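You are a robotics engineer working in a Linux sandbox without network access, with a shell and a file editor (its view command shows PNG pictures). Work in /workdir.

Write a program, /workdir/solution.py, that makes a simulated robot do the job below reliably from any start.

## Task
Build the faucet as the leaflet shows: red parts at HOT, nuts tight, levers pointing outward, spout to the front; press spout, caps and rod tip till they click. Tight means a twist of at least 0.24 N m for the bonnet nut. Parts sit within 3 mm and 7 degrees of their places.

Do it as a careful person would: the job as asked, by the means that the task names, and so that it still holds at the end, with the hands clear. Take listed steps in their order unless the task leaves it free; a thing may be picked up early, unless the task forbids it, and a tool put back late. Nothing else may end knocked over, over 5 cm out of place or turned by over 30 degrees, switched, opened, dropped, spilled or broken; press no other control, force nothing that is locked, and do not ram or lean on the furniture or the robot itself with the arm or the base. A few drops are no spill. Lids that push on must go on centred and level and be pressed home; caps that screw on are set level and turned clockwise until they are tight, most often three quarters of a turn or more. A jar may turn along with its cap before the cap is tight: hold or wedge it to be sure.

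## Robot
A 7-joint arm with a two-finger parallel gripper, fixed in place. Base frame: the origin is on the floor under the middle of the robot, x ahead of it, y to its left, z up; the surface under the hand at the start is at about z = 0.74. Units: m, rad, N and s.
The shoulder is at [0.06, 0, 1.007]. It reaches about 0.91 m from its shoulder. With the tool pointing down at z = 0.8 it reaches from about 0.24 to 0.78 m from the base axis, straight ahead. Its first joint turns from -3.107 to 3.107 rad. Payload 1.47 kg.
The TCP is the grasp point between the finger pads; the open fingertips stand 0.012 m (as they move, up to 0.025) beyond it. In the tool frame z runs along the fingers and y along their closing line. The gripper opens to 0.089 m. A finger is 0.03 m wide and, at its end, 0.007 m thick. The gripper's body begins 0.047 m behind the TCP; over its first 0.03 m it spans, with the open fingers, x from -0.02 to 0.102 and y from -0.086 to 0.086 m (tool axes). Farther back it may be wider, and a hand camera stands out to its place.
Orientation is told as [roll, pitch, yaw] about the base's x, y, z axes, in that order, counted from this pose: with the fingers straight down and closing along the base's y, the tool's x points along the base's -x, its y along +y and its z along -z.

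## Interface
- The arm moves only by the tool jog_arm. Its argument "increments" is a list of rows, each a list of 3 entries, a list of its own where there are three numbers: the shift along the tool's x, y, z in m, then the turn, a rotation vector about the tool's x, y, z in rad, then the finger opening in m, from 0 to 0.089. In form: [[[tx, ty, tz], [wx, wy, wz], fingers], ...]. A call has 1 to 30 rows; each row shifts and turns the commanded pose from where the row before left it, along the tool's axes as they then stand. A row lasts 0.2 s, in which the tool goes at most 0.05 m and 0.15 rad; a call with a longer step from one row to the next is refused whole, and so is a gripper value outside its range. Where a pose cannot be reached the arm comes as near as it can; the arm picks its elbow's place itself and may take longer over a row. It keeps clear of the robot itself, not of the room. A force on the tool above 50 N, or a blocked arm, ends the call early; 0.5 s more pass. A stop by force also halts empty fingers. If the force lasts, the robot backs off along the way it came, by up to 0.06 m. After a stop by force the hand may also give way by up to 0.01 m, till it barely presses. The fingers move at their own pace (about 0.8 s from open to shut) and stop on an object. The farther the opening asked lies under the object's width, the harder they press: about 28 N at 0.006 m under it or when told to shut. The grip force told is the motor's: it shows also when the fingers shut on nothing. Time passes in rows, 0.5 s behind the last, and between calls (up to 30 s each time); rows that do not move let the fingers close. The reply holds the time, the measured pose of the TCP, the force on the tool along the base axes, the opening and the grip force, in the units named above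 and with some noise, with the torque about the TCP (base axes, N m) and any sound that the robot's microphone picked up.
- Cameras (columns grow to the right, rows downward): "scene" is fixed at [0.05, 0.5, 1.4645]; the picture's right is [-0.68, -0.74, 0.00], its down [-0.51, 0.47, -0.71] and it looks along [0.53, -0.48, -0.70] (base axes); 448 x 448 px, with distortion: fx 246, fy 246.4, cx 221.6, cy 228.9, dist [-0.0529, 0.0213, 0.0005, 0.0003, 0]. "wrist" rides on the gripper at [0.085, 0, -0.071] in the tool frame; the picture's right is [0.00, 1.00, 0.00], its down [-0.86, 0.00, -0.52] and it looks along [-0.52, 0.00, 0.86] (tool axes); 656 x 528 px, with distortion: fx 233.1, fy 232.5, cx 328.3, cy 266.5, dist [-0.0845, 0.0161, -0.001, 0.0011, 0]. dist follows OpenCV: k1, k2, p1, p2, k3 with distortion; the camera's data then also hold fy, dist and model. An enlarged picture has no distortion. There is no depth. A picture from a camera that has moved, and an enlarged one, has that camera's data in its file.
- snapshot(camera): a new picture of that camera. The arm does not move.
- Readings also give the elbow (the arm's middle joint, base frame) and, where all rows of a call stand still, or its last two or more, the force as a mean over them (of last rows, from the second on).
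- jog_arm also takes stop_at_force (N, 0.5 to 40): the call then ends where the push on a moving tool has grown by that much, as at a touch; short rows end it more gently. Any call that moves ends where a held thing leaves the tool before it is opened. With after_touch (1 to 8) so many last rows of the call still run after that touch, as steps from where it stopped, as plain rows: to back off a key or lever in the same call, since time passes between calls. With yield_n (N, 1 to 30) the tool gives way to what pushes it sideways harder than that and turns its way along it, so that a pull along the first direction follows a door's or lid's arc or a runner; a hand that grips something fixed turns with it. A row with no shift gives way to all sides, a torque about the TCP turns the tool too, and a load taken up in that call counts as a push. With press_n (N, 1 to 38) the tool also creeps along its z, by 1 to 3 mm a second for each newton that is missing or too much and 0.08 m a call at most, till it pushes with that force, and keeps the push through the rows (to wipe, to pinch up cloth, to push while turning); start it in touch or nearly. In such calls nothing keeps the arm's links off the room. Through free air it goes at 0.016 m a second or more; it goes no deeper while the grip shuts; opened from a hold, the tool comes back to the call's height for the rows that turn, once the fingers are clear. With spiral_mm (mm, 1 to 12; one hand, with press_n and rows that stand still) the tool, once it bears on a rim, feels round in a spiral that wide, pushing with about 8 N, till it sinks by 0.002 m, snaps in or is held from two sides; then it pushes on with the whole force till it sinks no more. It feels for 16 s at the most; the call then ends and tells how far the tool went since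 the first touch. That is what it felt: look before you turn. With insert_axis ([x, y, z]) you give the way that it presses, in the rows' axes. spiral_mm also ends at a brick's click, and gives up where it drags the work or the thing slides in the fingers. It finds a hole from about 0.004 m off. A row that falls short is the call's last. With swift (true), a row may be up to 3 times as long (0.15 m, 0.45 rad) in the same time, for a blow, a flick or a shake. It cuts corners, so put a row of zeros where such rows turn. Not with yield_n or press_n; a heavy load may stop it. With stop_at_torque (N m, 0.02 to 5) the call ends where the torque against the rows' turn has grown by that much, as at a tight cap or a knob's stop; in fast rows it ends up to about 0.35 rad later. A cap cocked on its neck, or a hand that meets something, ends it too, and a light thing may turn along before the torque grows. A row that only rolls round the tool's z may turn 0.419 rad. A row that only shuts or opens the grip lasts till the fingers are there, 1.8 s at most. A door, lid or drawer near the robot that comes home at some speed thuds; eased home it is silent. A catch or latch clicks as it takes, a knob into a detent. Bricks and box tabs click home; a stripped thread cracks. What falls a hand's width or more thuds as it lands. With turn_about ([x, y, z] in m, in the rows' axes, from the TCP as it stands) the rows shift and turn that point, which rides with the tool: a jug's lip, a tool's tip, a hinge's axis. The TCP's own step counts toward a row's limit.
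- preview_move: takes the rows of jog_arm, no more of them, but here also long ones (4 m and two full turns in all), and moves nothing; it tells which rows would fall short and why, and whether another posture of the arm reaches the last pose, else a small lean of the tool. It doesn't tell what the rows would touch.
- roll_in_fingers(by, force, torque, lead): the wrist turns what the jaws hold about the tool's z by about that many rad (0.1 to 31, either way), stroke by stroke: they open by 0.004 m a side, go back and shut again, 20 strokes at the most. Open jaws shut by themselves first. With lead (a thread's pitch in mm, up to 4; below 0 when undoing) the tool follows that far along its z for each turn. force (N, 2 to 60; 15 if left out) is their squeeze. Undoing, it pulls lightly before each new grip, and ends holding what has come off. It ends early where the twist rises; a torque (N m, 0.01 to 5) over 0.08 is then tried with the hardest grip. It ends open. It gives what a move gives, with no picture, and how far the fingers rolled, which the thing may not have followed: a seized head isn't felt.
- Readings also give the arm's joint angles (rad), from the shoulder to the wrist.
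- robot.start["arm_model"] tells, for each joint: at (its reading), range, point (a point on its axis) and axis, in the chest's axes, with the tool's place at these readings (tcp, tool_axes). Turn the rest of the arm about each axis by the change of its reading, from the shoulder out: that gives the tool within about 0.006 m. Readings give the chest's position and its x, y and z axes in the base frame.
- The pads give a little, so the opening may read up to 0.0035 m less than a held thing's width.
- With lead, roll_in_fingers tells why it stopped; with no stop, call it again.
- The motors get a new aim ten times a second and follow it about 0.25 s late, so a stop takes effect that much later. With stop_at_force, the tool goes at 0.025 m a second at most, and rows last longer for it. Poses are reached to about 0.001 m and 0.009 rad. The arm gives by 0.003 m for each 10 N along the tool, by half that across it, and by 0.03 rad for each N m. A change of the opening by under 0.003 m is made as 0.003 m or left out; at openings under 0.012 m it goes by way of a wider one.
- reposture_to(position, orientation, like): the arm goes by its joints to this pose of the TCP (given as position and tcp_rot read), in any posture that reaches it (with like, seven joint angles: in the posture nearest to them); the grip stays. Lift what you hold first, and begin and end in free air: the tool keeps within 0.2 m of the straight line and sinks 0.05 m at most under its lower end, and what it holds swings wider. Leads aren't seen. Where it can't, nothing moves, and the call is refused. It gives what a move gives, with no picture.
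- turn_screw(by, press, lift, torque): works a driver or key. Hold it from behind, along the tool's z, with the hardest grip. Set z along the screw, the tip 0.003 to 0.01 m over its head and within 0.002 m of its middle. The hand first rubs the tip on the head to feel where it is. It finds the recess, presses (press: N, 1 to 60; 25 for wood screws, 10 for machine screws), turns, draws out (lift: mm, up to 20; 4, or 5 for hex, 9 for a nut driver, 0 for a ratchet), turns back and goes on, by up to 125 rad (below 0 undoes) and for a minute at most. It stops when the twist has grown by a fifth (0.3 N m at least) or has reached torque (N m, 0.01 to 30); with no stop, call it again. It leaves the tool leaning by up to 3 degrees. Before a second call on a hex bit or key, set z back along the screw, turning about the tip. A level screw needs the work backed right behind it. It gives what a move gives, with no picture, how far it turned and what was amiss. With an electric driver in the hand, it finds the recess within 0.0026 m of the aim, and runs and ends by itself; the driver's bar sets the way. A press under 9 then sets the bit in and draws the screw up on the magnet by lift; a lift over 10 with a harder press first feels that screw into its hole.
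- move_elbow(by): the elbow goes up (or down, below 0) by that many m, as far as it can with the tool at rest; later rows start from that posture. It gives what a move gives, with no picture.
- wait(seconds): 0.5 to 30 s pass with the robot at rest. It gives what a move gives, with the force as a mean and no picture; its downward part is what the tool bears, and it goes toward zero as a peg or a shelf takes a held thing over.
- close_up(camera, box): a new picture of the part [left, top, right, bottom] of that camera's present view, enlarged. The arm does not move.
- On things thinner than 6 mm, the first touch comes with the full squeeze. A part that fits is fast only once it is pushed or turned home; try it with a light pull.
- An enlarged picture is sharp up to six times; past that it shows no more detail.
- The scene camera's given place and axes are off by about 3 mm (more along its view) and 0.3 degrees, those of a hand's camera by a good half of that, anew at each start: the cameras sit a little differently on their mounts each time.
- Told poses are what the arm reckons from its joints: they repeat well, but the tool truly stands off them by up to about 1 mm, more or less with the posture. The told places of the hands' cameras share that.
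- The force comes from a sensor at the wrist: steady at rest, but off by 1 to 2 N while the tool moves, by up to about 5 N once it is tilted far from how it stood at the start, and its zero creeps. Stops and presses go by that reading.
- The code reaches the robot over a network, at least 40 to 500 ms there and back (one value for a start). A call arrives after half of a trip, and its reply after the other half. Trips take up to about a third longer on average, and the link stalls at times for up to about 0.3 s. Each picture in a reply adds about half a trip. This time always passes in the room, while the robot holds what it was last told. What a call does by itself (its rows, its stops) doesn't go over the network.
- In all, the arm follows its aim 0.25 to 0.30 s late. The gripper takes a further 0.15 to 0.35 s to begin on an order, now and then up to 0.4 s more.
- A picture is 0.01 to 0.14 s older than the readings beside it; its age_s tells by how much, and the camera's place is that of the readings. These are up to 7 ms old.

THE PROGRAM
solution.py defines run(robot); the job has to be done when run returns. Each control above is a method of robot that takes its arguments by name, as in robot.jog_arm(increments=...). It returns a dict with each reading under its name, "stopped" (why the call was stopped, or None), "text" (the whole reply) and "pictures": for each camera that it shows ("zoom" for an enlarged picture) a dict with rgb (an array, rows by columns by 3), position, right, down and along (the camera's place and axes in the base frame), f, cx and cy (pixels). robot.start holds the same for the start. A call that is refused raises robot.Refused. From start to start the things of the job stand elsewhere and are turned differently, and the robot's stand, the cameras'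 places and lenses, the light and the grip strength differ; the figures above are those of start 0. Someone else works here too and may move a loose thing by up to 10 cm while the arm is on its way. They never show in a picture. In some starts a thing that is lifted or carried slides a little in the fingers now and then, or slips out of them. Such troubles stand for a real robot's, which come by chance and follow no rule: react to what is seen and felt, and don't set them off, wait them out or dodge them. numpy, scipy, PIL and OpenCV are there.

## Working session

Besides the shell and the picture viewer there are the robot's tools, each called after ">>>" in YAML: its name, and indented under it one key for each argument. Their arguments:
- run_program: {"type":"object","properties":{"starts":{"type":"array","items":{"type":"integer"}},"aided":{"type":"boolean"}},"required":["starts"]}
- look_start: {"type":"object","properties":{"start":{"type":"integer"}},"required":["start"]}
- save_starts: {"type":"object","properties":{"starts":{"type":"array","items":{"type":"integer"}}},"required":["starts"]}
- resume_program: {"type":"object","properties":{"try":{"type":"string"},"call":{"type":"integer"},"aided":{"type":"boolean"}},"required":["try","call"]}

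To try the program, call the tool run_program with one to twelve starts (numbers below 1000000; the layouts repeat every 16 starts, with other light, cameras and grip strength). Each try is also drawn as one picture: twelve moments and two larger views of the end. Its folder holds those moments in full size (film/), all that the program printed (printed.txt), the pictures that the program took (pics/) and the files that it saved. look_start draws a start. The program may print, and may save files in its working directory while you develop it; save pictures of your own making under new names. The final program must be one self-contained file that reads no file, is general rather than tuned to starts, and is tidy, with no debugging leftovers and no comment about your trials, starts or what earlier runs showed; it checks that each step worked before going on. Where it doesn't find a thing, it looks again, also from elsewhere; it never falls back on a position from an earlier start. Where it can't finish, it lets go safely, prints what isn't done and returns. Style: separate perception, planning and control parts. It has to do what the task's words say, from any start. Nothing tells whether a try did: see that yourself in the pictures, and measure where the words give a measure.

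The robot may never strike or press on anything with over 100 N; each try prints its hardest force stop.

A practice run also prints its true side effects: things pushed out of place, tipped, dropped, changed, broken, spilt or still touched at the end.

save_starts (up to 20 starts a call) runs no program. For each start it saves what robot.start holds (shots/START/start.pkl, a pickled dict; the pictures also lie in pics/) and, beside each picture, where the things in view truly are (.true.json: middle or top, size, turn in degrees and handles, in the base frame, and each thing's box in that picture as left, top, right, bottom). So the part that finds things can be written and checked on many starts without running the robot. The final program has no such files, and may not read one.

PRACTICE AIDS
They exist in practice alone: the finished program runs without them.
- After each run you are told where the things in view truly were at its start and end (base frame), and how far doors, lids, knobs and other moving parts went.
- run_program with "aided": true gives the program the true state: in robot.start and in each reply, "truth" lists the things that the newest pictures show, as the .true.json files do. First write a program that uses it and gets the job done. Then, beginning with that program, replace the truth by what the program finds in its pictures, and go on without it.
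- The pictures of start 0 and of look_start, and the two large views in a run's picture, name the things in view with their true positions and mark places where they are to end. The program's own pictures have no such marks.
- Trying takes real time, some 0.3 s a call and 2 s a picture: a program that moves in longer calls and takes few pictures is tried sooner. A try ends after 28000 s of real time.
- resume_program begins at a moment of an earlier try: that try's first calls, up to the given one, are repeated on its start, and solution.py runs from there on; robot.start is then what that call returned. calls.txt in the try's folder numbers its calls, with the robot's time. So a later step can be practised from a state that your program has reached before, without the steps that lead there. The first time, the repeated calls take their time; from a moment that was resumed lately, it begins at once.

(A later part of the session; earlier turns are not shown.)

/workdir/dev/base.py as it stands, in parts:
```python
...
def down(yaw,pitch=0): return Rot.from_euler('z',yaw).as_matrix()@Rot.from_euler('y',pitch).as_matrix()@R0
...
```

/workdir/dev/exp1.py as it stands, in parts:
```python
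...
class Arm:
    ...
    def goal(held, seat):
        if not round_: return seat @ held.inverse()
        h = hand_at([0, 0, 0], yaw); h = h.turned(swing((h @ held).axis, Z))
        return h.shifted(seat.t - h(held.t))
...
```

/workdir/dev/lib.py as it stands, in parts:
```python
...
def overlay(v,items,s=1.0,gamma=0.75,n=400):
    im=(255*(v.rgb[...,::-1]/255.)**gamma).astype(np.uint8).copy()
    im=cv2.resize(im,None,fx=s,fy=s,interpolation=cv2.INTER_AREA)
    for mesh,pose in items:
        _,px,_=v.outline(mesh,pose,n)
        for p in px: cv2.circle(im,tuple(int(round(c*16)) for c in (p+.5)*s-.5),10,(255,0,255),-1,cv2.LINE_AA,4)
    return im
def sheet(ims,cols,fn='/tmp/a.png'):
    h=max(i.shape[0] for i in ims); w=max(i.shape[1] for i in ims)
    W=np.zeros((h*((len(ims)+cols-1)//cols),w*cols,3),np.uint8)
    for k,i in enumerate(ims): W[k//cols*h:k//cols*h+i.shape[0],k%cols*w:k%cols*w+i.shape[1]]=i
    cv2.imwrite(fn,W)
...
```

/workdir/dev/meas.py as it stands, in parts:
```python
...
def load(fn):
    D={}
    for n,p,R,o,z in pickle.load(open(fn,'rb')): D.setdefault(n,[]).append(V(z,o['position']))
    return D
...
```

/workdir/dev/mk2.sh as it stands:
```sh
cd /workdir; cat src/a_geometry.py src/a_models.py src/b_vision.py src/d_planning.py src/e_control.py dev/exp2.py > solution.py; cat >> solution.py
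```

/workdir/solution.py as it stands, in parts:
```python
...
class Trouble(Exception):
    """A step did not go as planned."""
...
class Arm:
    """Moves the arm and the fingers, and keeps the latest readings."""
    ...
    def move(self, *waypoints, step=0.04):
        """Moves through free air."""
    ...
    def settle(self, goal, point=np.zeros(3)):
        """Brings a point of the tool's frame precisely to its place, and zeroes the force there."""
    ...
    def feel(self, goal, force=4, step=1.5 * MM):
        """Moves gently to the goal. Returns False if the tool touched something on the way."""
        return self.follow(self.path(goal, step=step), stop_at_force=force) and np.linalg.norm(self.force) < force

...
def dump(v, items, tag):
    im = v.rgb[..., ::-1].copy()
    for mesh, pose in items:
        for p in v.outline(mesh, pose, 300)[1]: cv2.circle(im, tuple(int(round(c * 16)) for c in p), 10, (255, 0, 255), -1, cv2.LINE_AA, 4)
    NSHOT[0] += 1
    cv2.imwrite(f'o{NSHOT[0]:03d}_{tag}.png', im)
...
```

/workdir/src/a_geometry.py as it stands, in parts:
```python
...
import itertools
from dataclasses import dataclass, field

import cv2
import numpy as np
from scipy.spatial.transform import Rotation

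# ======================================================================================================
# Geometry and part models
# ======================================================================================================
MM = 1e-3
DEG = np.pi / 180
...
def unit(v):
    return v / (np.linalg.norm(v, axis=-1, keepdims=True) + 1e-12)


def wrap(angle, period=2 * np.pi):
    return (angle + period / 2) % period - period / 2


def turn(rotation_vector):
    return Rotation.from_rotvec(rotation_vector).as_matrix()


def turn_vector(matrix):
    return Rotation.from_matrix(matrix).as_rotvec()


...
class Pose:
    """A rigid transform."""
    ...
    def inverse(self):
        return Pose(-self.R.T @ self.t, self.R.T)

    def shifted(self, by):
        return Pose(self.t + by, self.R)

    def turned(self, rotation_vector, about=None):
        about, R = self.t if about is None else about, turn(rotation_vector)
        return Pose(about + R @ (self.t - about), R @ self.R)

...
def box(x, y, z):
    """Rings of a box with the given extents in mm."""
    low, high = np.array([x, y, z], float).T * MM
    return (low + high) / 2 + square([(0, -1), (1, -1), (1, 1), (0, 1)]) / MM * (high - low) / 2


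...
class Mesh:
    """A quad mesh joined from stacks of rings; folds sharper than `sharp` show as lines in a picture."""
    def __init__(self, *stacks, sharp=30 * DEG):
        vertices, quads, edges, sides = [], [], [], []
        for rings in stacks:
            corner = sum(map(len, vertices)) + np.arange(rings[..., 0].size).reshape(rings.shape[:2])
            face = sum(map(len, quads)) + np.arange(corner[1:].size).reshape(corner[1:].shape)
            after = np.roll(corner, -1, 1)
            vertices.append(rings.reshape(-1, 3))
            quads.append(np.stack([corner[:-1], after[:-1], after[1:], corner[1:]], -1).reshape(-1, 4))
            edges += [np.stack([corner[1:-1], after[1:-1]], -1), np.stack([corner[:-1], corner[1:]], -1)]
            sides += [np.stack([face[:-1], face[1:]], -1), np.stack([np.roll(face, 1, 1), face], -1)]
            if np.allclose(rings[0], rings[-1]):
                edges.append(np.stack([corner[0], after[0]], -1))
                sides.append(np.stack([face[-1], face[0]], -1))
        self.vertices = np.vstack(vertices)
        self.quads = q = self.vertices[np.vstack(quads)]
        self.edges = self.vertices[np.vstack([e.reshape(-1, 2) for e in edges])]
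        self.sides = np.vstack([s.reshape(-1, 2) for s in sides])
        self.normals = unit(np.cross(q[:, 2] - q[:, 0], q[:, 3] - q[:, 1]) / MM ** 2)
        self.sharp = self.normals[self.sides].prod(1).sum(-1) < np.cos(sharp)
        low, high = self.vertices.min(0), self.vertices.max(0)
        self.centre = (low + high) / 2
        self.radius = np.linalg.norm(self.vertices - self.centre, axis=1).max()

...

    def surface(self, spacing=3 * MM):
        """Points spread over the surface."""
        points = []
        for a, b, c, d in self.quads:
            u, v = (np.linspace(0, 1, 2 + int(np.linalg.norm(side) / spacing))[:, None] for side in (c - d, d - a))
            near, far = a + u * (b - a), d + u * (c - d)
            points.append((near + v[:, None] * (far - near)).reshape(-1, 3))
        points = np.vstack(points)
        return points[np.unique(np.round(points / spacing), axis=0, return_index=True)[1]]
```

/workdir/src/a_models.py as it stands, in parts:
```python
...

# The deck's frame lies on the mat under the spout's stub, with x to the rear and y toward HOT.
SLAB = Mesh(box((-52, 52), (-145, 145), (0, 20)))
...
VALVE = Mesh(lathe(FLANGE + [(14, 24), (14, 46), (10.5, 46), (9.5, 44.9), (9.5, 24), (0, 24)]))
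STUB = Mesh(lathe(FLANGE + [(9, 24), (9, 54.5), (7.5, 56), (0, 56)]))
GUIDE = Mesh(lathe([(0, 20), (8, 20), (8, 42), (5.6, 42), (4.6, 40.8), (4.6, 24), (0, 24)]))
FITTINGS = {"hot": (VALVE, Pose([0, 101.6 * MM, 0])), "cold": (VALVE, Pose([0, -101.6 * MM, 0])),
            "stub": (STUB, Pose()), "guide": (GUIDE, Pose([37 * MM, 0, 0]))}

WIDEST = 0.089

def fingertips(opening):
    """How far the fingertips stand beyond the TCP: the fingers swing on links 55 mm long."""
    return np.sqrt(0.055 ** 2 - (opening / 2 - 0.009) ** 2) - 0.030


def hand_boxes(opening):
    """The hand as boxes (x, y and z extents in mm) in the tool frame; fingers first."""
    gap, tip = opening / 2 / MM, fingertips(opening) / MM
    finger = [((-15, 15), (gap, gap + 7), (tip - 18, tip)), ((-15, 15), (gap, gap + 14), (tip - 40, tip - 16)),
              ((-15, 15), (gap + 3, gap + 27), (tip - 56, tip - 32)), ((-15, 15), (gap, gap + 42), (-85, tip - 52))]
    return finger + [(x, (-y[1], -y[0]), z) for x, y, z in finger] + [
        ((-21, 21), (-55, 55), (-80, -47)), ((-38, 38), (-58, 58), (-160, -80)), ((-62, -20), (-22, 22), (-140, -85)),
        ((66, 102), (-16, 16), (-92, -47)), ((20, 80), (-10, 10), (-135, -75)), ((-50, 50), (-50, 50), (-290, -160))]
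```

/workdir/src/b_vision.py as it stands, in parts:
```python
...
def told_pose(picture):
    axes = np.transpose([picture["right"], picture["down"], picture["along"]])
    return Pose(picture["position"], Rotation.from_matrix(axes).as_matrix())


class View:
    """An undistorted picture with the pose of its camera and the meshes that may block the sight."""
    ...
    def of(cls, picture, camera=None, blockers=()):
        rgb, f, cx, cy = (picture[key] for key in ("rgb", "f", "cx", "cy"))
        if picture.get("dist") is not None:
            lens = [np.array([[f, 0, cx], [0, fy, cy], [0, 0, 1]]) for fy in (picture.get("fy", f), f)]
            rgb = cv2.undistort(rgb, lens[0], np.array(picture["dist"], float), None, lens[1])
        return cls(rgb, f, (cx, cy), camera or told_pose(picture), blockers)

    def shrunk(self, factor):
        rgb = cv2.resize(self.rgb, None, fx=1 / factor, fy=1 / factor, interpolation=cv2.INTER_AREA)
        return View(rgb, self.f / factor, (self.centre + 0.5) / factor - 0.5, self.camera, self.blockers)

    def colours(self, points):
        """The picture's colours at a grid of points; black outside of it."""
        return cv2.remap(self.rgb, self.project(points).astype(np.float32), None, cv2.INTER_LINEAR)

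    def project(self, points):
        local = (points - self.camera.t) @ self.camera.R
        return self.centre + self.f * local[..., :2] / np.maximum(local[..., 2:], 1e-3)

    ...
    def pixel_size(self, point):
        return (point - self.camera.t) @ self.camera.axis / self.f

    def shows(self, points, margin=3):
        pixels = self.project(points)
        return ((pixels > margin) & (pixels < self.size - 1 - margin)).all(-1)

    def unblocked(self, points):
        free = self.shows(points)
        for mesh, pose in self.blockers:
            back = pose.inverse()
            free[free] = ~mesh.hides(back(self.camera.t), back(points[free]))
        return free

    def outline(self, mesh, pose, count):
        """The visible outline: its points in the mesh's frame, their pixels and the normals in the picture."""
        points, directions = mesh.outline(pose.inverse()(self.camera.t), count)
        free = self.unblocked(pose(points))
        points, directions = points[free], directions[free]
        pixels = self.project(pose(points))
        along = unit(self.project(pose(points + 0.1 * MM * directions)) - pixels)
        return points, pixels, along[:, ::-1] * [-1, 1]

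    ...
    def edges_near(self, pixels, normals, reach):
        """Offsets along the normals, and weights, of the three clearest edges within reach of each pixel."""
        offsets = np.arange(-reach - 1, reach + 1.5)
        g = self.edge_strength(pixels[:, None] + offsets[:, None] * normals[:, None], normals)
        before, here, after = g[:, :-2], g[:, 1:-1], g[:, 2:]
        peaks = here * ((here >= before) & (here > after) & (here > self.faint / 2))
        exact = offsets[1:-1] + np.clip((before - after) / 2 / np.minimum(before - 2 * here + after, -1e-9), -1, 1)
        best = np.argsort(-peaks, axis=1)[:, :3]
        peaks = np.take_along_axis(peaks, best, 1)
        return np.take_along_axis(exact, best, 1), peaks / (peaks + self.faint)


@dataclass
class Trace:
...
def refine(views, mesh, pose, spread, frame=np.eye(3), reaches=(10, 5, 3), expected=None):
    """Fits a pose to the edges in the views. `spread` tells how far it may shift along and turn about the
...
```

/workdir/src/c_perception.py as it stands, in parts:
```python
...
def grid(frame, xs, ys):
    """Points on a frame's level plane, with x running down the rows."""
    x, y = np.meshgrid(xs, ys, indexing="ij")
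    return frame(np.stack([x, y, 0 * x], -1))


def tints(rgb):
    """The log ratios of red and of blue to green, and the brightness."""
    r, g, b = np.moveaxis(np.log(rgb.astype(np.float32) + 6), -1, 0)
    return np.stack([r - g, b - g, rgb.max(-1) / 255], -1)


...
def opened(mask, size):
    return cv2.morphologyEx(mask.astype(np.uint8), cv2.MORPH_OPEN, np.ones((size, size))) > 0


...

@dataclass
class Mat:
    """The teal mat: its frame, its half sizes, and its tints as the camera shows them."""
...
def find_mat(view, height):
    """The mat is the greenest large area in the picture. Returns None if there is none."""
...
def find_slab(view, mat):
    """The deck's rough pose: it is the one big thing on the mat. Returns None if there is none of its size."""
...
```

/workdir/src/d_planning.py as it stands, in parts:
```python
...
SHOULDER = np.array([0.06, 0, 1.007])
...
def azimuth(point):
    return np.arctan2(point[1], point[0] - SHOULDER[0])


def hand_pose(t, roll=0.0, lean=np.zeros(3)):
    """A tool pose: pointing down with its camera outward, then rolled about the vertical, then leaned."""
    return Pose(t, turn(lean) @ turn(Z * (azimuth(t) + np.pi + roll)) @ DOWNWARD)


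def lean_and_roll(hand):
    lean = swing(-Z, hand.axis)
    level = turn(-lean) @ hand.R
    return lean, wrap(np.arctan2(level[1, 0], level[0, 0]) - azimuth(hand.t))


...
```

```bash
cd /workdir && python3 - <<'E'
s=open('src/a_geometry.py').read()
s=s.replace('''from dataclasses import dataclass, field

import cv2
import numpy as np
from scipy.spatial.transform import Rotation
''','''from dataclasses import dataclass
from functools import cached_property

import cv2
import numpy as np
from scipy.optimize import least_squares
from scipy.spatial.transform import Rotation
''')
s=s.replace('''        vertices, quads, edges, sides = [], [], [], []
        for rings in stacks:''','''        self.stacks = stacks
        vertices, quads, edges, sides = [], [], [], []
        for rings in stacks:''')
s=s.replace('''    def surface(self, spacing=3 * MM):
        """Points spread over the surface."""
        points = []
''','''    @cached_property
    def surface(self):
        """Points spread over the surface."""
        points, spacing = [], 3 * MM
''')
open('src/a_geometry.py','w').write(s)
s=open('src/b_vision.py').read()
s=s.replace('''@dataclass
class Trace:''','''    @cached_property
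    def evidence(self):
        """For each of twelve directions, how clearly an edge with that normal passes near each pixel."""
        (gx, gy), layers = self.gradients, []
        for angle in np.arange(12) * np.pi / 12:
            c, s = np.float32([np.cos(angle), np.sin(angle)])
            edge = np.linalg.norm(gx * c + gy * s, axis=-1) - 1.5 * np.linalg.norm(gy * c - gx * s, axis=-1)
            edge = np.maximum(edge - self.faint / 2, 0)
            edge = cv2.GaussianBlur(edge / (edge + 2 * self.faint), (0, 0), 0.8)
            layers.append(edge - 0.6 * cv2.blur(edge, (17, 17)))
        return np.pad(np.array(layers)[:, 1:-1, 1:-1], ((0, 0), (1, 1), (1, 1)))

    def match(self, mesh, pose, shifts, count=90):
        """How well the outline lies on edges, for each of the shifts of the pose."""
        points, _, normals = self.outline(mesh, pose, count, margin=-self.size.max())
        if len(points) < count / 4:
            return np.zeros(len(shifts))
        layers = np.round(np.arctan2(normals[:, 1], normals[:, 0]) * 12 / np.pi).astype(int) % 12
        pixels = np.clip(np.round(self.project(pose(points) + shifts[:, None])).astype(int), 0, self.size - 1)
        return self.evidence[layers, pixels[..., 1], pixels[..., 0]].mean(1)


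def disc(radius, step):
    """Level shifts that fill a disc."""
    steps = np.arange(-int(radius / step), int(radius / step) + 1) * step
    shifts = np.array([(x, y, 0) for x in steps for y in steps])
    return shifts[np.linalg.norm(shifts, axis=1) <= radius]


def search(views, mesh, poses, shifts):
    """Slides each pose over the shifts. Returns each one's best place with its score, the best first."""
    found = []
    for pose in poses:
        scores = np.mean([view.match(mesh, pose, shifts) for view in views], 0)
        found.append((scores.max(), pose.shifted(shifts[scores.argmax()])))
    return sorted(found, key=lambda item: -item[0])


@dataclass
class Trace:''').replace('''np.take_along_axis(exact, best, 1), peaks / (peaks + self.faint)


    @cached''','''np.take_along_axis(exact, best, 1), peaks / (peaks + self.faint)

    @cached''')
s=s.replace('''    def unblocked(self, points):
        free = self.shows(points)
''','''    def unblocked(self, points, margin=3):
        free = self.shows(points, margin)
''').replace('''    def outline(self, mesh, pose, count):''','''    def outline(self, mesh, pose, count, margin=3):''').replace('''free = self.unblocked(pose(points))''','''free = self.unblocked(pose(points), margin)''')
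s=s.replace('''    def shrunk(self, factor):
        rgb =''','''    def coarse(self, point, pixel):
        """The same view with pixels of the given size at a point."""
        factor = max(pixel / self.pixel_size(point), 1)
        rgb =''')
open('src/b_vision.py','w').write(s)

s=open('src/a_models.py').read()
s=s[:s.index('FITTINGS = ')]+'''FITTINGS = {"left": (VALVE, Pose([0, 101.6 * MM, 0])), "right": (VALVE, Pose([0, -101.6 * MM, 0])),
            "stub": (STUB, Pose()), "guide": (GUIDE, Pose([37 * MM, 0, 0]))}
DECK = Mesh(*SLAB.stacks, *(pose(rings) for mesh, pose in FITTINGS.values() for rings in mesh.stacks))
SLAB_TOP = 20 * MM
TABLE_HEIGHT = 0.74
MAT_THICKNESS = 9 * MM

'''+s[s.index('WIDEST = '):]
s=s.replace("with x to the rear and y toward HOT","with x to the rear")
s=s.replace('''    return finger + [(x, (-y[1], -y[0]), z) for x, y, z in finger] + [
        ((-21, 21), (-55, 55), (-80, -47)), ((-38, 38), (-58, 58), (-160, -80)), ((-62, -20), (-22, 22), (-140, -85)),
        ((66, 102), (-16, 16), (-92, -47)), ((20, 80), (-10, 10), (-135, -75)), ((-50, 50), (-50, 50), (-290, -160))]''','''    return np.array(finger + [(x, (-y[1], -y[0]), z) for x, y, z in finger] + [
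        ((-21, 21), (-55, 55), (-80, -47)), ((-38, 38), (-58, 58), (-160, -80)), ((-62, -20), (-22, 22), (-140, -85)),
        ((66, 102), (-16, 16), (-92, -47)), ((20, 80), (-10, 10), (-135, -75)), ((-50, 50), (-50, 50), (-290, -160))])''')
open('src/a_models.py','w').write(s)
E
cat >> src/c_perception.py <<'EOF'


def fit_deck(view, rough):
    """Refines the deck's rough pose in a picture of all of it."""
    poses = [rough.turned(Z * angle) for angle in np.arange(-6, 6.1, 1.5) * DEG]
    pose = search([view.coarse(rough.t, 1.2 * MM)], DECK, poses, disc(0.035, 2 * MM))[0][1]
    return refine([view], DECK, pose, [0.01, 0.01, 0, 0, 0, 0.03], reaches=(8, 5, 3))


def red_side(view, deck):
    """Which valve the red label stands at, and which the blue. Returns None if the labels do not show."""
    redness = []
    for side in (1, -1):
        red, blue, _ = np.moveaxis(tints(view.colours(grid(
            deck.shifted(Z * SLAB_TOP), np.arange(-50, 50) * MM, side * np.arange(50, 140) * MM))), -1, 0)
        redness.append(opened((red > 0.6) & (blue > -0.25), 2).sum() - opened((red < -0.2) & (blue > 0.3), 2).sum())
    if redness[0] * redness[1] >= 0:
        return None
    return ("left", "right") if redness[0] > 0 else ("right", "left")


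def calibrate(sightings, mount, deck, deck_height):
    """Finds the camera's true mount and the deck's pose from sightings of the fittings: each holds the hand's
    pose, a point in the deck's frame and that point as the camera saw it. Also returns the typical miss."""
    def unpack(p):
        return mount @ Pose(p[:3], turn(p[3:6])), deck.shifted(p[6:9]).turned(Z * p[9])

    def misses(p):
        camera, frame = unpack(p)
        found = np.array([(hand @ camera).inverse()(frame(point)) for hand, point, _ in sightings])
        seen = np.array([seen for _, _, seen in sightings])
        return (found - seen * found[:, 2:] / seen[:, 2:])[:, :2].ravel()

    def residuals(p):
        return np.r_[misses(p) / (0.3 * MM), p[:3] / (2 * MM), p[3:6] / 0.005,
                     (deck.t[2] + p[8] - deck_height) / (0.3 * MM)]

    best = least_squares(residuals, np.zeros(10), loss="soft_l1", x_scale=MM).x
    return *unpack(best), np.median(abs(misses(best)))


class Eye:
    """The hand's camera."""

    def __init__(self, robot, arm):
        self.robot, self.arm = robot, arm
        self.lens = robot.snapshot(camera="wrist")["pictures"]["wrist"]
        self.mount = arm.pose.inverse() @ told_pose(self.lens)

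    def wide(self):
        return View.of(self.robot.snapshot(camera="wrist")["pictures"]["wrist"], self.arm.pose @ self.mount)

    def look(self, point, radius, blockers=()):
        """An enlarged picture of a ball around a point."""
        camera, lens = self.arm.pose @ self.mount, self.lens
        local = camera.inverse()(point)
        slope = local[:2] / local[2]
        bent = slope * np.polyval([lens["dist"][1], lens["dist"][0], 1], slope @ slope)
        size = np.array(lens["rgb"].shape[1::-1])
        half = size / size[1] * np.clip(radius * lens["f"] / local[2], size[1] / 12, size[1] / 2 - 1)
        middle = np.clip(lens["f"] * bent + [lens["cx"], lens["cy"]], half, size - 1 - half)
        reply = self.robot.close_up(camera="wrist", box=[int(v) for v in (*(middle - half), *(middle + half))])
        hand = Mesh(*(box(*extents) for extents in hand_boxes(self.arm.width)[:9]))
        return View.of(reply["pictures"]["zoom"], camera, [(hand, self.arm.pose), *blockers])
EOF
cat >> src/d_planning.py <<'EOF'


def within_reach(hand):
    """The wrist's centre lies on a circle around the tool's axis; the arm has to span the way to it."""
    x, y, z = hand.inverse()(SHOULDER)
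    return 0.2 < np.hypot(np.hypot(x, y) - 0.076, z + 0.2467) < 0.635 and abs(lean_and_roll(hand)[1]) < 2.25


def gaps_to_boxes(points, boxes):
    """How far each point stays outside each box."""
    return np.maximum(boxes[:, :, 0] - points[:, None], points[:, None] - boxes[:, :, 1]).max(-1)


class Obstacles:
    """What the hand has to keep clear of: the table, the mat, the deck, the leaflet's board, and things."""

    def __init__(self, mat, deck, things):
        self.things = things
        self.points = np.vstack([np.zeros((1, 3))] + [pose(mesh.surface) for mesh, pose in things])
        self.floor = mat.frame.t[2]
        (depth, length), slab = mat.half, SLAB.vertices.max(0)
        board = mat.frame @ Pose([depth, 0, -MAT_THICKNESS], turn(Y * 0.6))
        self.blocks = [(pose.inverse(), np.array(extents, float)) for pose, extents in (
            (mat.frame, [[(-2, 2), (-2, 2), (-1, -MAT_THICKNESS)], [(-depth, depth), (-length, length), (-1, 0)]]),
            (deck, [[(-slab[0], slab[0]), (-slab[1], slab[1]), (-1, SLAB_TOP)],
                    [(-slab[0] - 0.012, slab[0] + 0.012), (-0.03, 0.03), (-1, 0.014)],
                    [(-0.03, 0.03), (-slab[1] - 0.012, slab[1] + 0.012), (-1, 0.014)]]),
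            (board, [[(0, 0.2), (-0.34, 0.34), (0, 0.33)]]))]

    def clearance(self, hand, opening):
        """The hand's least distance to the blocks and to the things. Its body counts as 5 mm thicker."""
        boxes = hand_boxes(opening) * MM
        boxes[8:] += [-5 * MM, 5 * MM]
        shares = np.array(list(itertools.product((0, 0.5, 1), repeat=3)))
        samples = hand((boxes[:, None, :, 0] + shares * np.diff(boxes)[:, None, :, 0]).reshape(-1, 3))
        near = hand.inverse()(self.points)
        near = near[(abs(near[:, :2]) < 0.12).all(1) & (near[:, 2] < 0.05)]
        return (min(gaps_to_boxes(back(samples), extents).min() for back, extents in self.blocks),
                gaps_to_boxes(near, boxes).min(initial=0.02))

    def top_along(self, start, goal, width):
        """The height of the tallest thing within a strip between two points."""
        way, points = (goal - start)[:2], self.points[:, :2] - start[:2]
        share = np.clip(points @ way / (way @ way + 1e-9), 0, 1)
        inside = np.linalg.norm(points - share[:, None] * way, axis=1) < width
        return self.points[inside, 2].max(initial=self.floor + 0.045)

    def hide(self, eye, point):
        """Whether a thing stands in the line of sight."""
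        sight = unit(eye - point)
        rays = self.points - point
        return bool(((np.linalg.norm(np.cross(rays, sight), axis=1) < 5 * MM) & (rays @ sight > 0.015)).any())


def plan_view(obstacles, mount, opening, point, distance, roll, slant=0.55):
    """A tool pose from which the camera sees a point, as near to the wished one as room and reach allow."""
    outward = np.cross(unit((point - SHOULDER) * [1, 1, 0]), Z)
    options = itertools.product((0, 0.2, 0.4, 0.6, 0.8), (1, 1.25, 1.5), (0, 0.4, -0.4, 0.8, -0.8, 1.3, -1.3))
    fallback = None
    for lean, farther, aside in sorted(options, key=lambda o: 2 * o[0] + 3 * o[1] + abs(o[2])):
        hand = hand_pose(point, roll + aside, outward * lean)
        hand = hand.shifted(hand.R @ (distance * farther * np.array([np.sin(slant), 0, -np.cos(slant)]) - mount.t))
        if within_reach(hand) and min(obstacles.clearance(hand, opening)) > 0.012:
            if not obstacles.hide(hand(mount.t), point):
                return hand
            fallback = fallback or hand
    return fallback


def plan_way(obstacles, start, goal, opening, load=None):
    """Waypoints that go up, across above everything on the way, and down. `load` holds the points of a held
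    part in the tool's frame. Near the end of the arm's reach the way up bends inward."""
    below = np.array([[x, y, fingertips(opening)] for x in (-0.015, 0.015) for y in (-0.05, 0.05)] + [[0.1, 0, -0.047]])
    below = below if load is None else np.vstack([below, load])
    hang = max(-(below @ hand.R.T)[:, 2].min() for hand in (start, goal))
    height = obstacles.top_along(start.t, goal.t, 0.11) + hang + 0.018
    ends = []
    for hand in (start, goal):
        top = hand.shifted(Z * max(height - hand.t[2], 0))
        for _ in range(8):
            if within_reach(hand_pose(top.t, 0, lean_and_roll(top)[0])):
                break
            top = top.shifted(unit((SHOULDER - top.t) * [1, 1, 0]) * 0.01)
        ends.append(top)
    return [*ends, goal]
EOF
cat > src/f_job.py <<'EOF'


# ======================================================================================================
# The job
# ======================================================================================================

class Bench:
    """Knows where everything is, and moves the camera about to find out."""

    def __init__(self, robot):
        self.robot, self.arm = robot, Arm(robot)
        self.eye = Eye(robot, self.arm)
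        self.mat = self.deck = self.valves = None
        self.parts = []

    def things(self, but=None):
        fittings = [(mesh, self.deck @ place) for mesh, place in FITTINGS.values()]
        return fittings + [(part.mesh, part.pose) for part in self.parts if part is not but]

    def obstacles(self, but=None):
        return Obstacles(self.mat, self.deck, self.things(but))

    def go(self, goal, load=None, but=None):
        self.arm.move(*plan_way(self.obstacles(but), self.arm.aim, goal, self.arm.opening, load))

    def look(self, point, radius, distance, roll, slant=0.55, but=None):
        hand = plan_view(self.obstacles(but), self.eye.mount, self.arm.opening, point, distance, roll, slant)
        if hand is None:
            raise Trouble("no place to look from")
        self.go(hand)
        return self.eye.look(point, radius)

    def find_deck(self):
        """Finds the mat and the deck on it, first with the scene's camera, then from above."""
        scene = View.of(self.robot.snapshot(camera="scene")["pictures"]["scene"])
        mat = find_mat(scene, TABLE_HEIGHT + MAT_THICKNESS)
        here = azimuth(mat.frame.t if mat else self.arm.pose.t)
        for heading in here + np.array([0, 0.3, -0.3, 0.7, -0.7, -1.2, -1.7]):
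            lookout = hand_pose([SHOULDER[0] + 0.47 * np.cos(heading), 0.47 * np.sin(heading), 1.1])
            self.arm.move(self.arm.aim.shifted(Z * max(1.06 - self.arm.aim.t[2], 0)), lookout)
            view = self.eye.wide()
            self.mat = find_mat(view, TABLE_HEIGHT + MAT_THICKNESS)
            rough = self.mat and find_slab(view, self.mat)
            if rough:
                view = self.eye.look(rough.t, 0.15)
                self.deck, score = fit_deck(view, rough)
                self.valves = red_side(view, self.deck)
                print('deck', self.deck.t, self.deck.yaw, score, self.valves, self.mat.half, self.mat.tint)
                if score > 0.3 and self.valves:
                    return
        raise Trouble("the deck is not in sight")

    def touch_deck(self):
        """The height of the deck's foot, felt with the shut fingers on its top."""
        arm = self.arm
        arm.opening = 0.0
        spot = self.deck([0, 0.05, SLAB_TOP + fingertips(0)])
        hand = hand_pose(spot + Z * 8 * MM, wrap(self.deck.yaw - azimuth(spot)))
        self.go(hand)
        arm.settle(hand)
        if arm.feel(hand.shifted(-Z * 20 * MM), force=2.5, step=0.8 * MM):
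            raise Trouble("the deck is not where it was seen")
        height = arm.pose.t[2] - fingertips(0) - SLAB_TOP
        print('touch', height, arm.force)
        arm.move(hand.shifted(Z * 0.04))
        arm.opening = WIDEST
        return height

    def calibrate(self):
        """Looks at the deck's fittings from all sides to learn how the camera sits on the hand."""
        height, sightings = self.touch_deck(), []
        plan = [("left", 0.16, -1.6, 0.6), ("left", 0.16, 0, 0.6), ("left", 0.16, 1.6, 0.6), ("stub", 0.3, 2.1, 0.3),
                ("stub", 0.16, 0.5, 0.6), ("stub", 0.3, -2.1, 0.5), ("right", 0.16, -1.6, 0.6),
                ("right", 0.16, 0, 0.6), ("right", 0.16, 1.6, 0.6)]
        for name, distance, roll, slant in plan:
            mesh, place = FITTINGS[name]
            pose = self.deck @ place
            view = self.look(pose(mesh.centre), 0.035, distance, roll, slant, )
            pose = search([view.coarse(pose.t, 0.5 * MM)], mesh, [pose], disc(0.01, 0.7 * MM))[0][1]
            pose, score = refine([view], mesh, pose, [0.003, 0.003, 0.001, 0, 0, 0])
            print(name, round(score, 2), end='; ')
            if score > 0.35:
                sightings.append((self.arm.pose, place(mesh.centre), view.camera.inverse()(pose(mesh.centre))))
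        if len(sightings) < 6:
            raise Trouble("the deck's fittings do not show clearly")
        old = self.eye.mount
        self.eye.mount, self.deck, miss = calibrate(sightings, self.eye.mount, self.deck, height)
        self.mat.frame.t[2] = self.deck.t[2]
        print('\ncal', np.round((self.eye.mount.t - old.t) / MM, 2), np.round(turn_vector(old.R.T @ self.eye.mount.R) / MM, 1), self.deck.t.round(4), round(self.deck.yaw / DEG, 2), round(miss / MM, 2))
        self.sightings = sightings
EOF
cat > dev/mk3.sh <<'EOF'
cd /workdir; cat src/[a-y]*.py > solution.py; cat >> solution.py
EOF
sh dev/mk3.sh <<'EOF'
def run(robot):
    import pickle
    b = Bench(robot); b.find_deck(); b.calibrate(); out = []
    for k, y in enumerate((-0.32, 0, 0.32)):
        for x in (-0.1, 0.1)[::1 - 2 * (k % 2)]:
            v = b.look(b.mat.frame([x, y, 0]), 0.15, 0.38, 0, 0.4)
            out.append((v.rgb, v.f, v.centre, v.camera.t, v.camera.R, b.arm.pose.t, b.arm.pose.R))
    pickle.dump(dict(views=out, deck=(b.deck.t, b.deck.R), mat=(b.mat.frame.t, b.mat.frame.R, b.mat.half, b.mat.tint), s=[(h.t, h.R, p, q) for h, p, q in b.sightings]), open('survey.pkl', 'wb'))
EOF
```

```text
(no output)
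```

>>> run_program:
  starts: [0,7]

```text
start 0: the program ran to its end; ended at 60 s after 43 calls; force stops 0; side effects: none; picture: runs/016_start0/film.png
truly, at the start (base frame, m): red cartridge middle [0.595, -0.19, 0.785], turned -90.0 degrees; chrome bell cover middle [0.53, -0.315, 0.771], turned -95.0 degrees; faucet lever middle [0.401, -0.224, 0.757], turned 155.0 degrees; blue cartridge middle [0.595, 0.21, 0.785], turned -90.0 degrees; chrome bell cover middle [0.334, 0.345, 0.771], turned 55.0 degrees; faucet lever middle [0.408, 0.234, 0.757], turned 110.0 degrees; black base ring middle [0.317, 0.262, 0.753], turned -45.0 degrees; black base ring middle [0.417, 0.142, 0.754], turned -137.0 degrees; black base ring middle [0.495, -0.2, 0.754], turned -90.0 degrees; drain lift rod middle [0.5, 0.32, 0.794], turned -90.0 degrees; bonnet nut middle [0.595, -0.265, 0.758], turned -90.0 degrees; red index cap middle [0.466, -0.141, 0.755], turned 157.0 degrees; bonnet nut middle [0.595, 0.285, 0.758], turned -90.0 degrees; blue index cap middle [0.423, 0.393, 0.755], turned -32.0 degrees; faucet spout middle [0.423, -0.33, 0.803], turned -90.0 degrees; brass rod tip middle [0.436, -0.083, 0.757], turned 25.0 degrees
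truly, at the end (base frame, m): red cartridge middle [0.595, -0.19, 0.785], turned -90.0 degrees; chrome bell cover middle [0.53, -0.315, 0.771], turned -95.0 degrees; faucet lever middle [0.401, -0.224, 0.757], turned 155.0 degrees; blue cartridge middle [0.595, 0.21, 0.785], turned -90.0 degrees; chrome bell cover middle [0.334, 0.345, 0.771], turned 55.0 degrees; faucet lever middle [0.408, 0.234, 0.757], turned 110.0 degrees; black base ring middle [0.317, 0.262, 0.753], turned -45.0 degrees; black base ring middle [0.417, 0.142, 0.754], turned -137.0 degrees; black base ring middle [0.495, -0.2, 0.754], turned -90.0 degrees; drain lift rod middle [0.5, 0.32, 0.794], turned -90.0 degrees; bonnet nut middle [0.595, -0.265, 0.758], turned -90.0 degrees; bonnet nut middle [0.595, 0.285, 0.758], turned -90.0 degrees; blue index cap middle [0.423, 0.393, 0.755], turned -32.0 degrees; faucet spout middle [0.423, -0.33, 0.803], turned -90.0 degrees; faucet leaflet middle [0.787, 0.075, 0.873], turned -90.0 degrees; faucet deck middle [0.545, 0.01, 0.777], turned -90.0 degrees
deck [0.5451431  0.00788288 0.749     ] -0.002875064794234634 0.657936962898204 ('left', 'right') [0.162      0.38550001] [-0.08408308 -0.07174397  0.45098039]
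touch 0.7494413601349978 [-0.3  0.2  0.3]
left 0.79; left 0.8; left 0.75; stub 0.8; stub 0.83; stub 0.81; right 0.76; right 0.79; right 0.79; 
cal [-0.01 -0.6  -2.29] [ 2.2 -2.1 -2.8] [0.5447 0.0096 0.7494] -0.11 0.14

start 7: the program ran to its end; ended at 72 s after 45 calls; force stops 0; side effects: none; picture: runs/016_start7/film.png
truly, at the start (base frame, m): red cartridge middle [0.661, 0.251, 0.785], turned -45.0 degrees; chrome bell cover middle [0.667, 0.15, 0.771], turned -87.0 degrees; faucet lever middle [0.548, 0.081, 0.757], turned -45.0 degrees; blue cartridge middle [0.378, 0.534, 0.785], turned -45.0 degrees; chrome bell cover middle [0.255, 0.697, 0.768], turned -62.0 degrees; faucet lever middle [0.23, 0.418, 0.757], turned 86.0 degrees; black base ring middle [0.257, 0.257, 0.752], turned -9.0 degrees; black base ring middle [0.339, 0.368, 0.754], turned 123.0 degrees; black base ring middle [0.484, 0.131, 0.754], turned 148.0 degrees; drain lift rod middle [0.233, 0.544, 0.794], turned -45.0 degrees; bonnet nut middle [0.714, 0.198, 0.758], turned -45.0 degrees; red index cap middle [0.521, 0.186, 0.755], turned -108.0 degrees; bonnet nut middle [0.325, 0.587, 0.758], turned -45.0 degrees; blue index cap middle [0.107, 0.543, 0.751], turned 149.0 degrees; faucet spout middle [0.639, 0.079, 0.765], turned -107.0 degrees; brass rod tip middle [0.456, 0.276, 0.757], turned 12.0 degrees
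truly, at the end (base frame, m): red cartridge middle [0.661, 0.251, 0.785], turned -45.0 degrees; chrome bell cover middle [0.667, 0.15, 0.771], turned -87.0 degrees; faucet lever middle [0.548, 0.081, 0.757], turned -45.0 degrees; blue cartridge middle [0.378, 0.534, 0.785], turned -45.0 degrees; chrome bell cover middle [0.255, 0.697, 0.768], turned -62.0 degrees; faucet lever middle [0.23, 0.418, 0.757], turned 86.0 degrees; black base ring middle [0.257, 0.257, 0.752], turned -9.0 degrees; black base ring middle [0.339, 0.368, 0.754], turned 123.0 degrees; black base ring middle [0.484, 0.131, 0.754], turned 148.0 degrees; drain lift rod middle [0.233, 0.544, 0.794], turned -45.0 degrees; bonnet nut middle [0.714, 0.198, 0.758], turned -45.0 degrees; red index cap middle [0.521, 0.186, 0.755], turned -108.0 degrees; bonnet nut middle [0.325, 0.587, 0.758], turned -45.0 degrees; blue index cap middle [0.107, 0.543, 0.751], turned 149.0 degrees; faucet spout middle [0.639, 0.079, 0.765], turned -107.0 degrees; faucet leaflet middle [0.61, 0.565, 0.873], turned -49.0 degrees
deck [0.4844024  0.35588764 0.749     ] 0.7874049705159601 0.699141242651166 ('left', 'right') [0.16546299 0.39244428] [-0.03960896 -0.07924938  0.41960784]
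touch 0.7492413601349979 [ 0.1 -0.6  0.3]
left 0.78; left 0.82; left 0.75; stub 0.82; stub 0.82; stub 0.82; right 0.76; right 0.81; right 0.79; 
cal [-0.26 -1.81 -0.09] [ 2.   0.1 -1.9] [0.4839 0.3574 0.7494] 45.11 0.24
```

```bash
cd /workdir && cat >> dev/lib.py <<'EOF'
def loadsurvey(fn):
    d=pickle.load(open(fn,'rb'))
    vs=[View(rgb,f,c,Pose(t,R)) for rgb,f,c,t,R,ht,hR in d['views']]
    return vs,Pose(*d['deck']),Mat(Pose(*d['mat'][:2]),*d['mat'][2:])
EOF
python3 - <<'E'
exec(open('/workdir/dev/lib.py').read())
vs,deck,mat=loadsurvey('/workdir/runs/016_start7/survey.pkl')
sheet([overlay(v,[],.75,1) for v in vs],3)
print([round(v.pixel_size(mat.frame.t)*1000,2) for v in vs])
E
```

```text
[np.float64(0.71), np.float64(0.64), np.float64(0.66), np.float64(0.51), np.float64(0.68), np.float64(0.71)]
```

View /tmp/a.png

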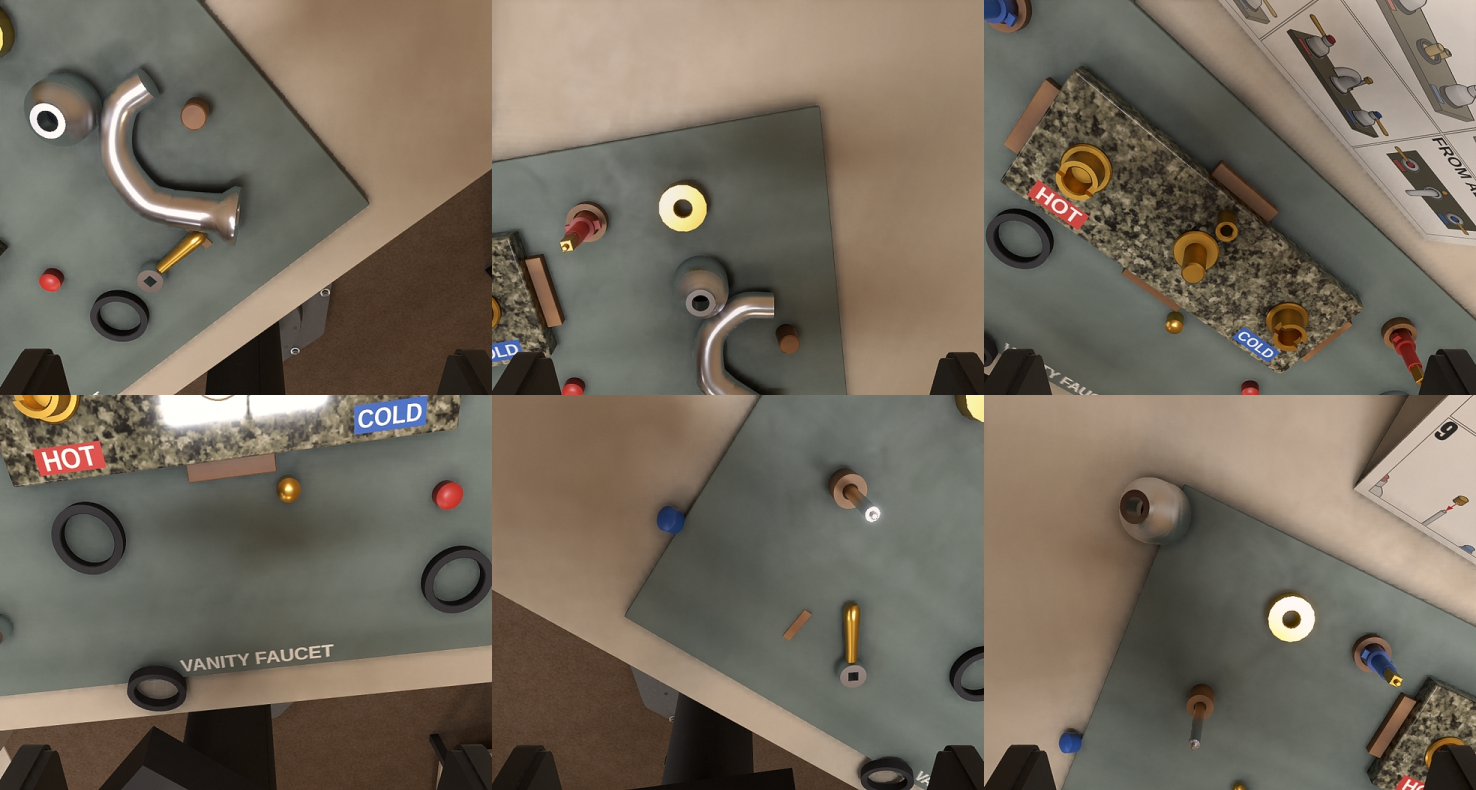

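```bash
cd /workdir && sh dev/mk3.sh <<'EOF'
def run(robot):
    import pickle
    b = Bench(robot); b.find_deck(); b.calibrate(); out = []
    for k, y in enumerate((-0.32, 0, 0.32)):
        for x in (-0.1, 0.1)[::1 - 2 * (k % 2)]:
            p = b.mat.frame([x, y, 0])
            v = b.look(p, 0.165, 0.4, wrap(b.mat.frame.yaw - azimuth(p)), 0.35)
            out.append((v.rgb, v.f, v.centre, v.camera.t, v.camera.R, b.arm.pose.t, b.arm.pose.R))
    pickle.dump(dict(views=out, deck=(b.deck.t, b.deck.R), mat=(b.mat.frame.t, b.mat.frame.R, b.mat.half, b.mat.tint), s=[(h.t, h.R, p, q) for h, p, q in b.sightings]), open('survey.pkl', 'wb'))
EOF
```

```text
(no output)
```

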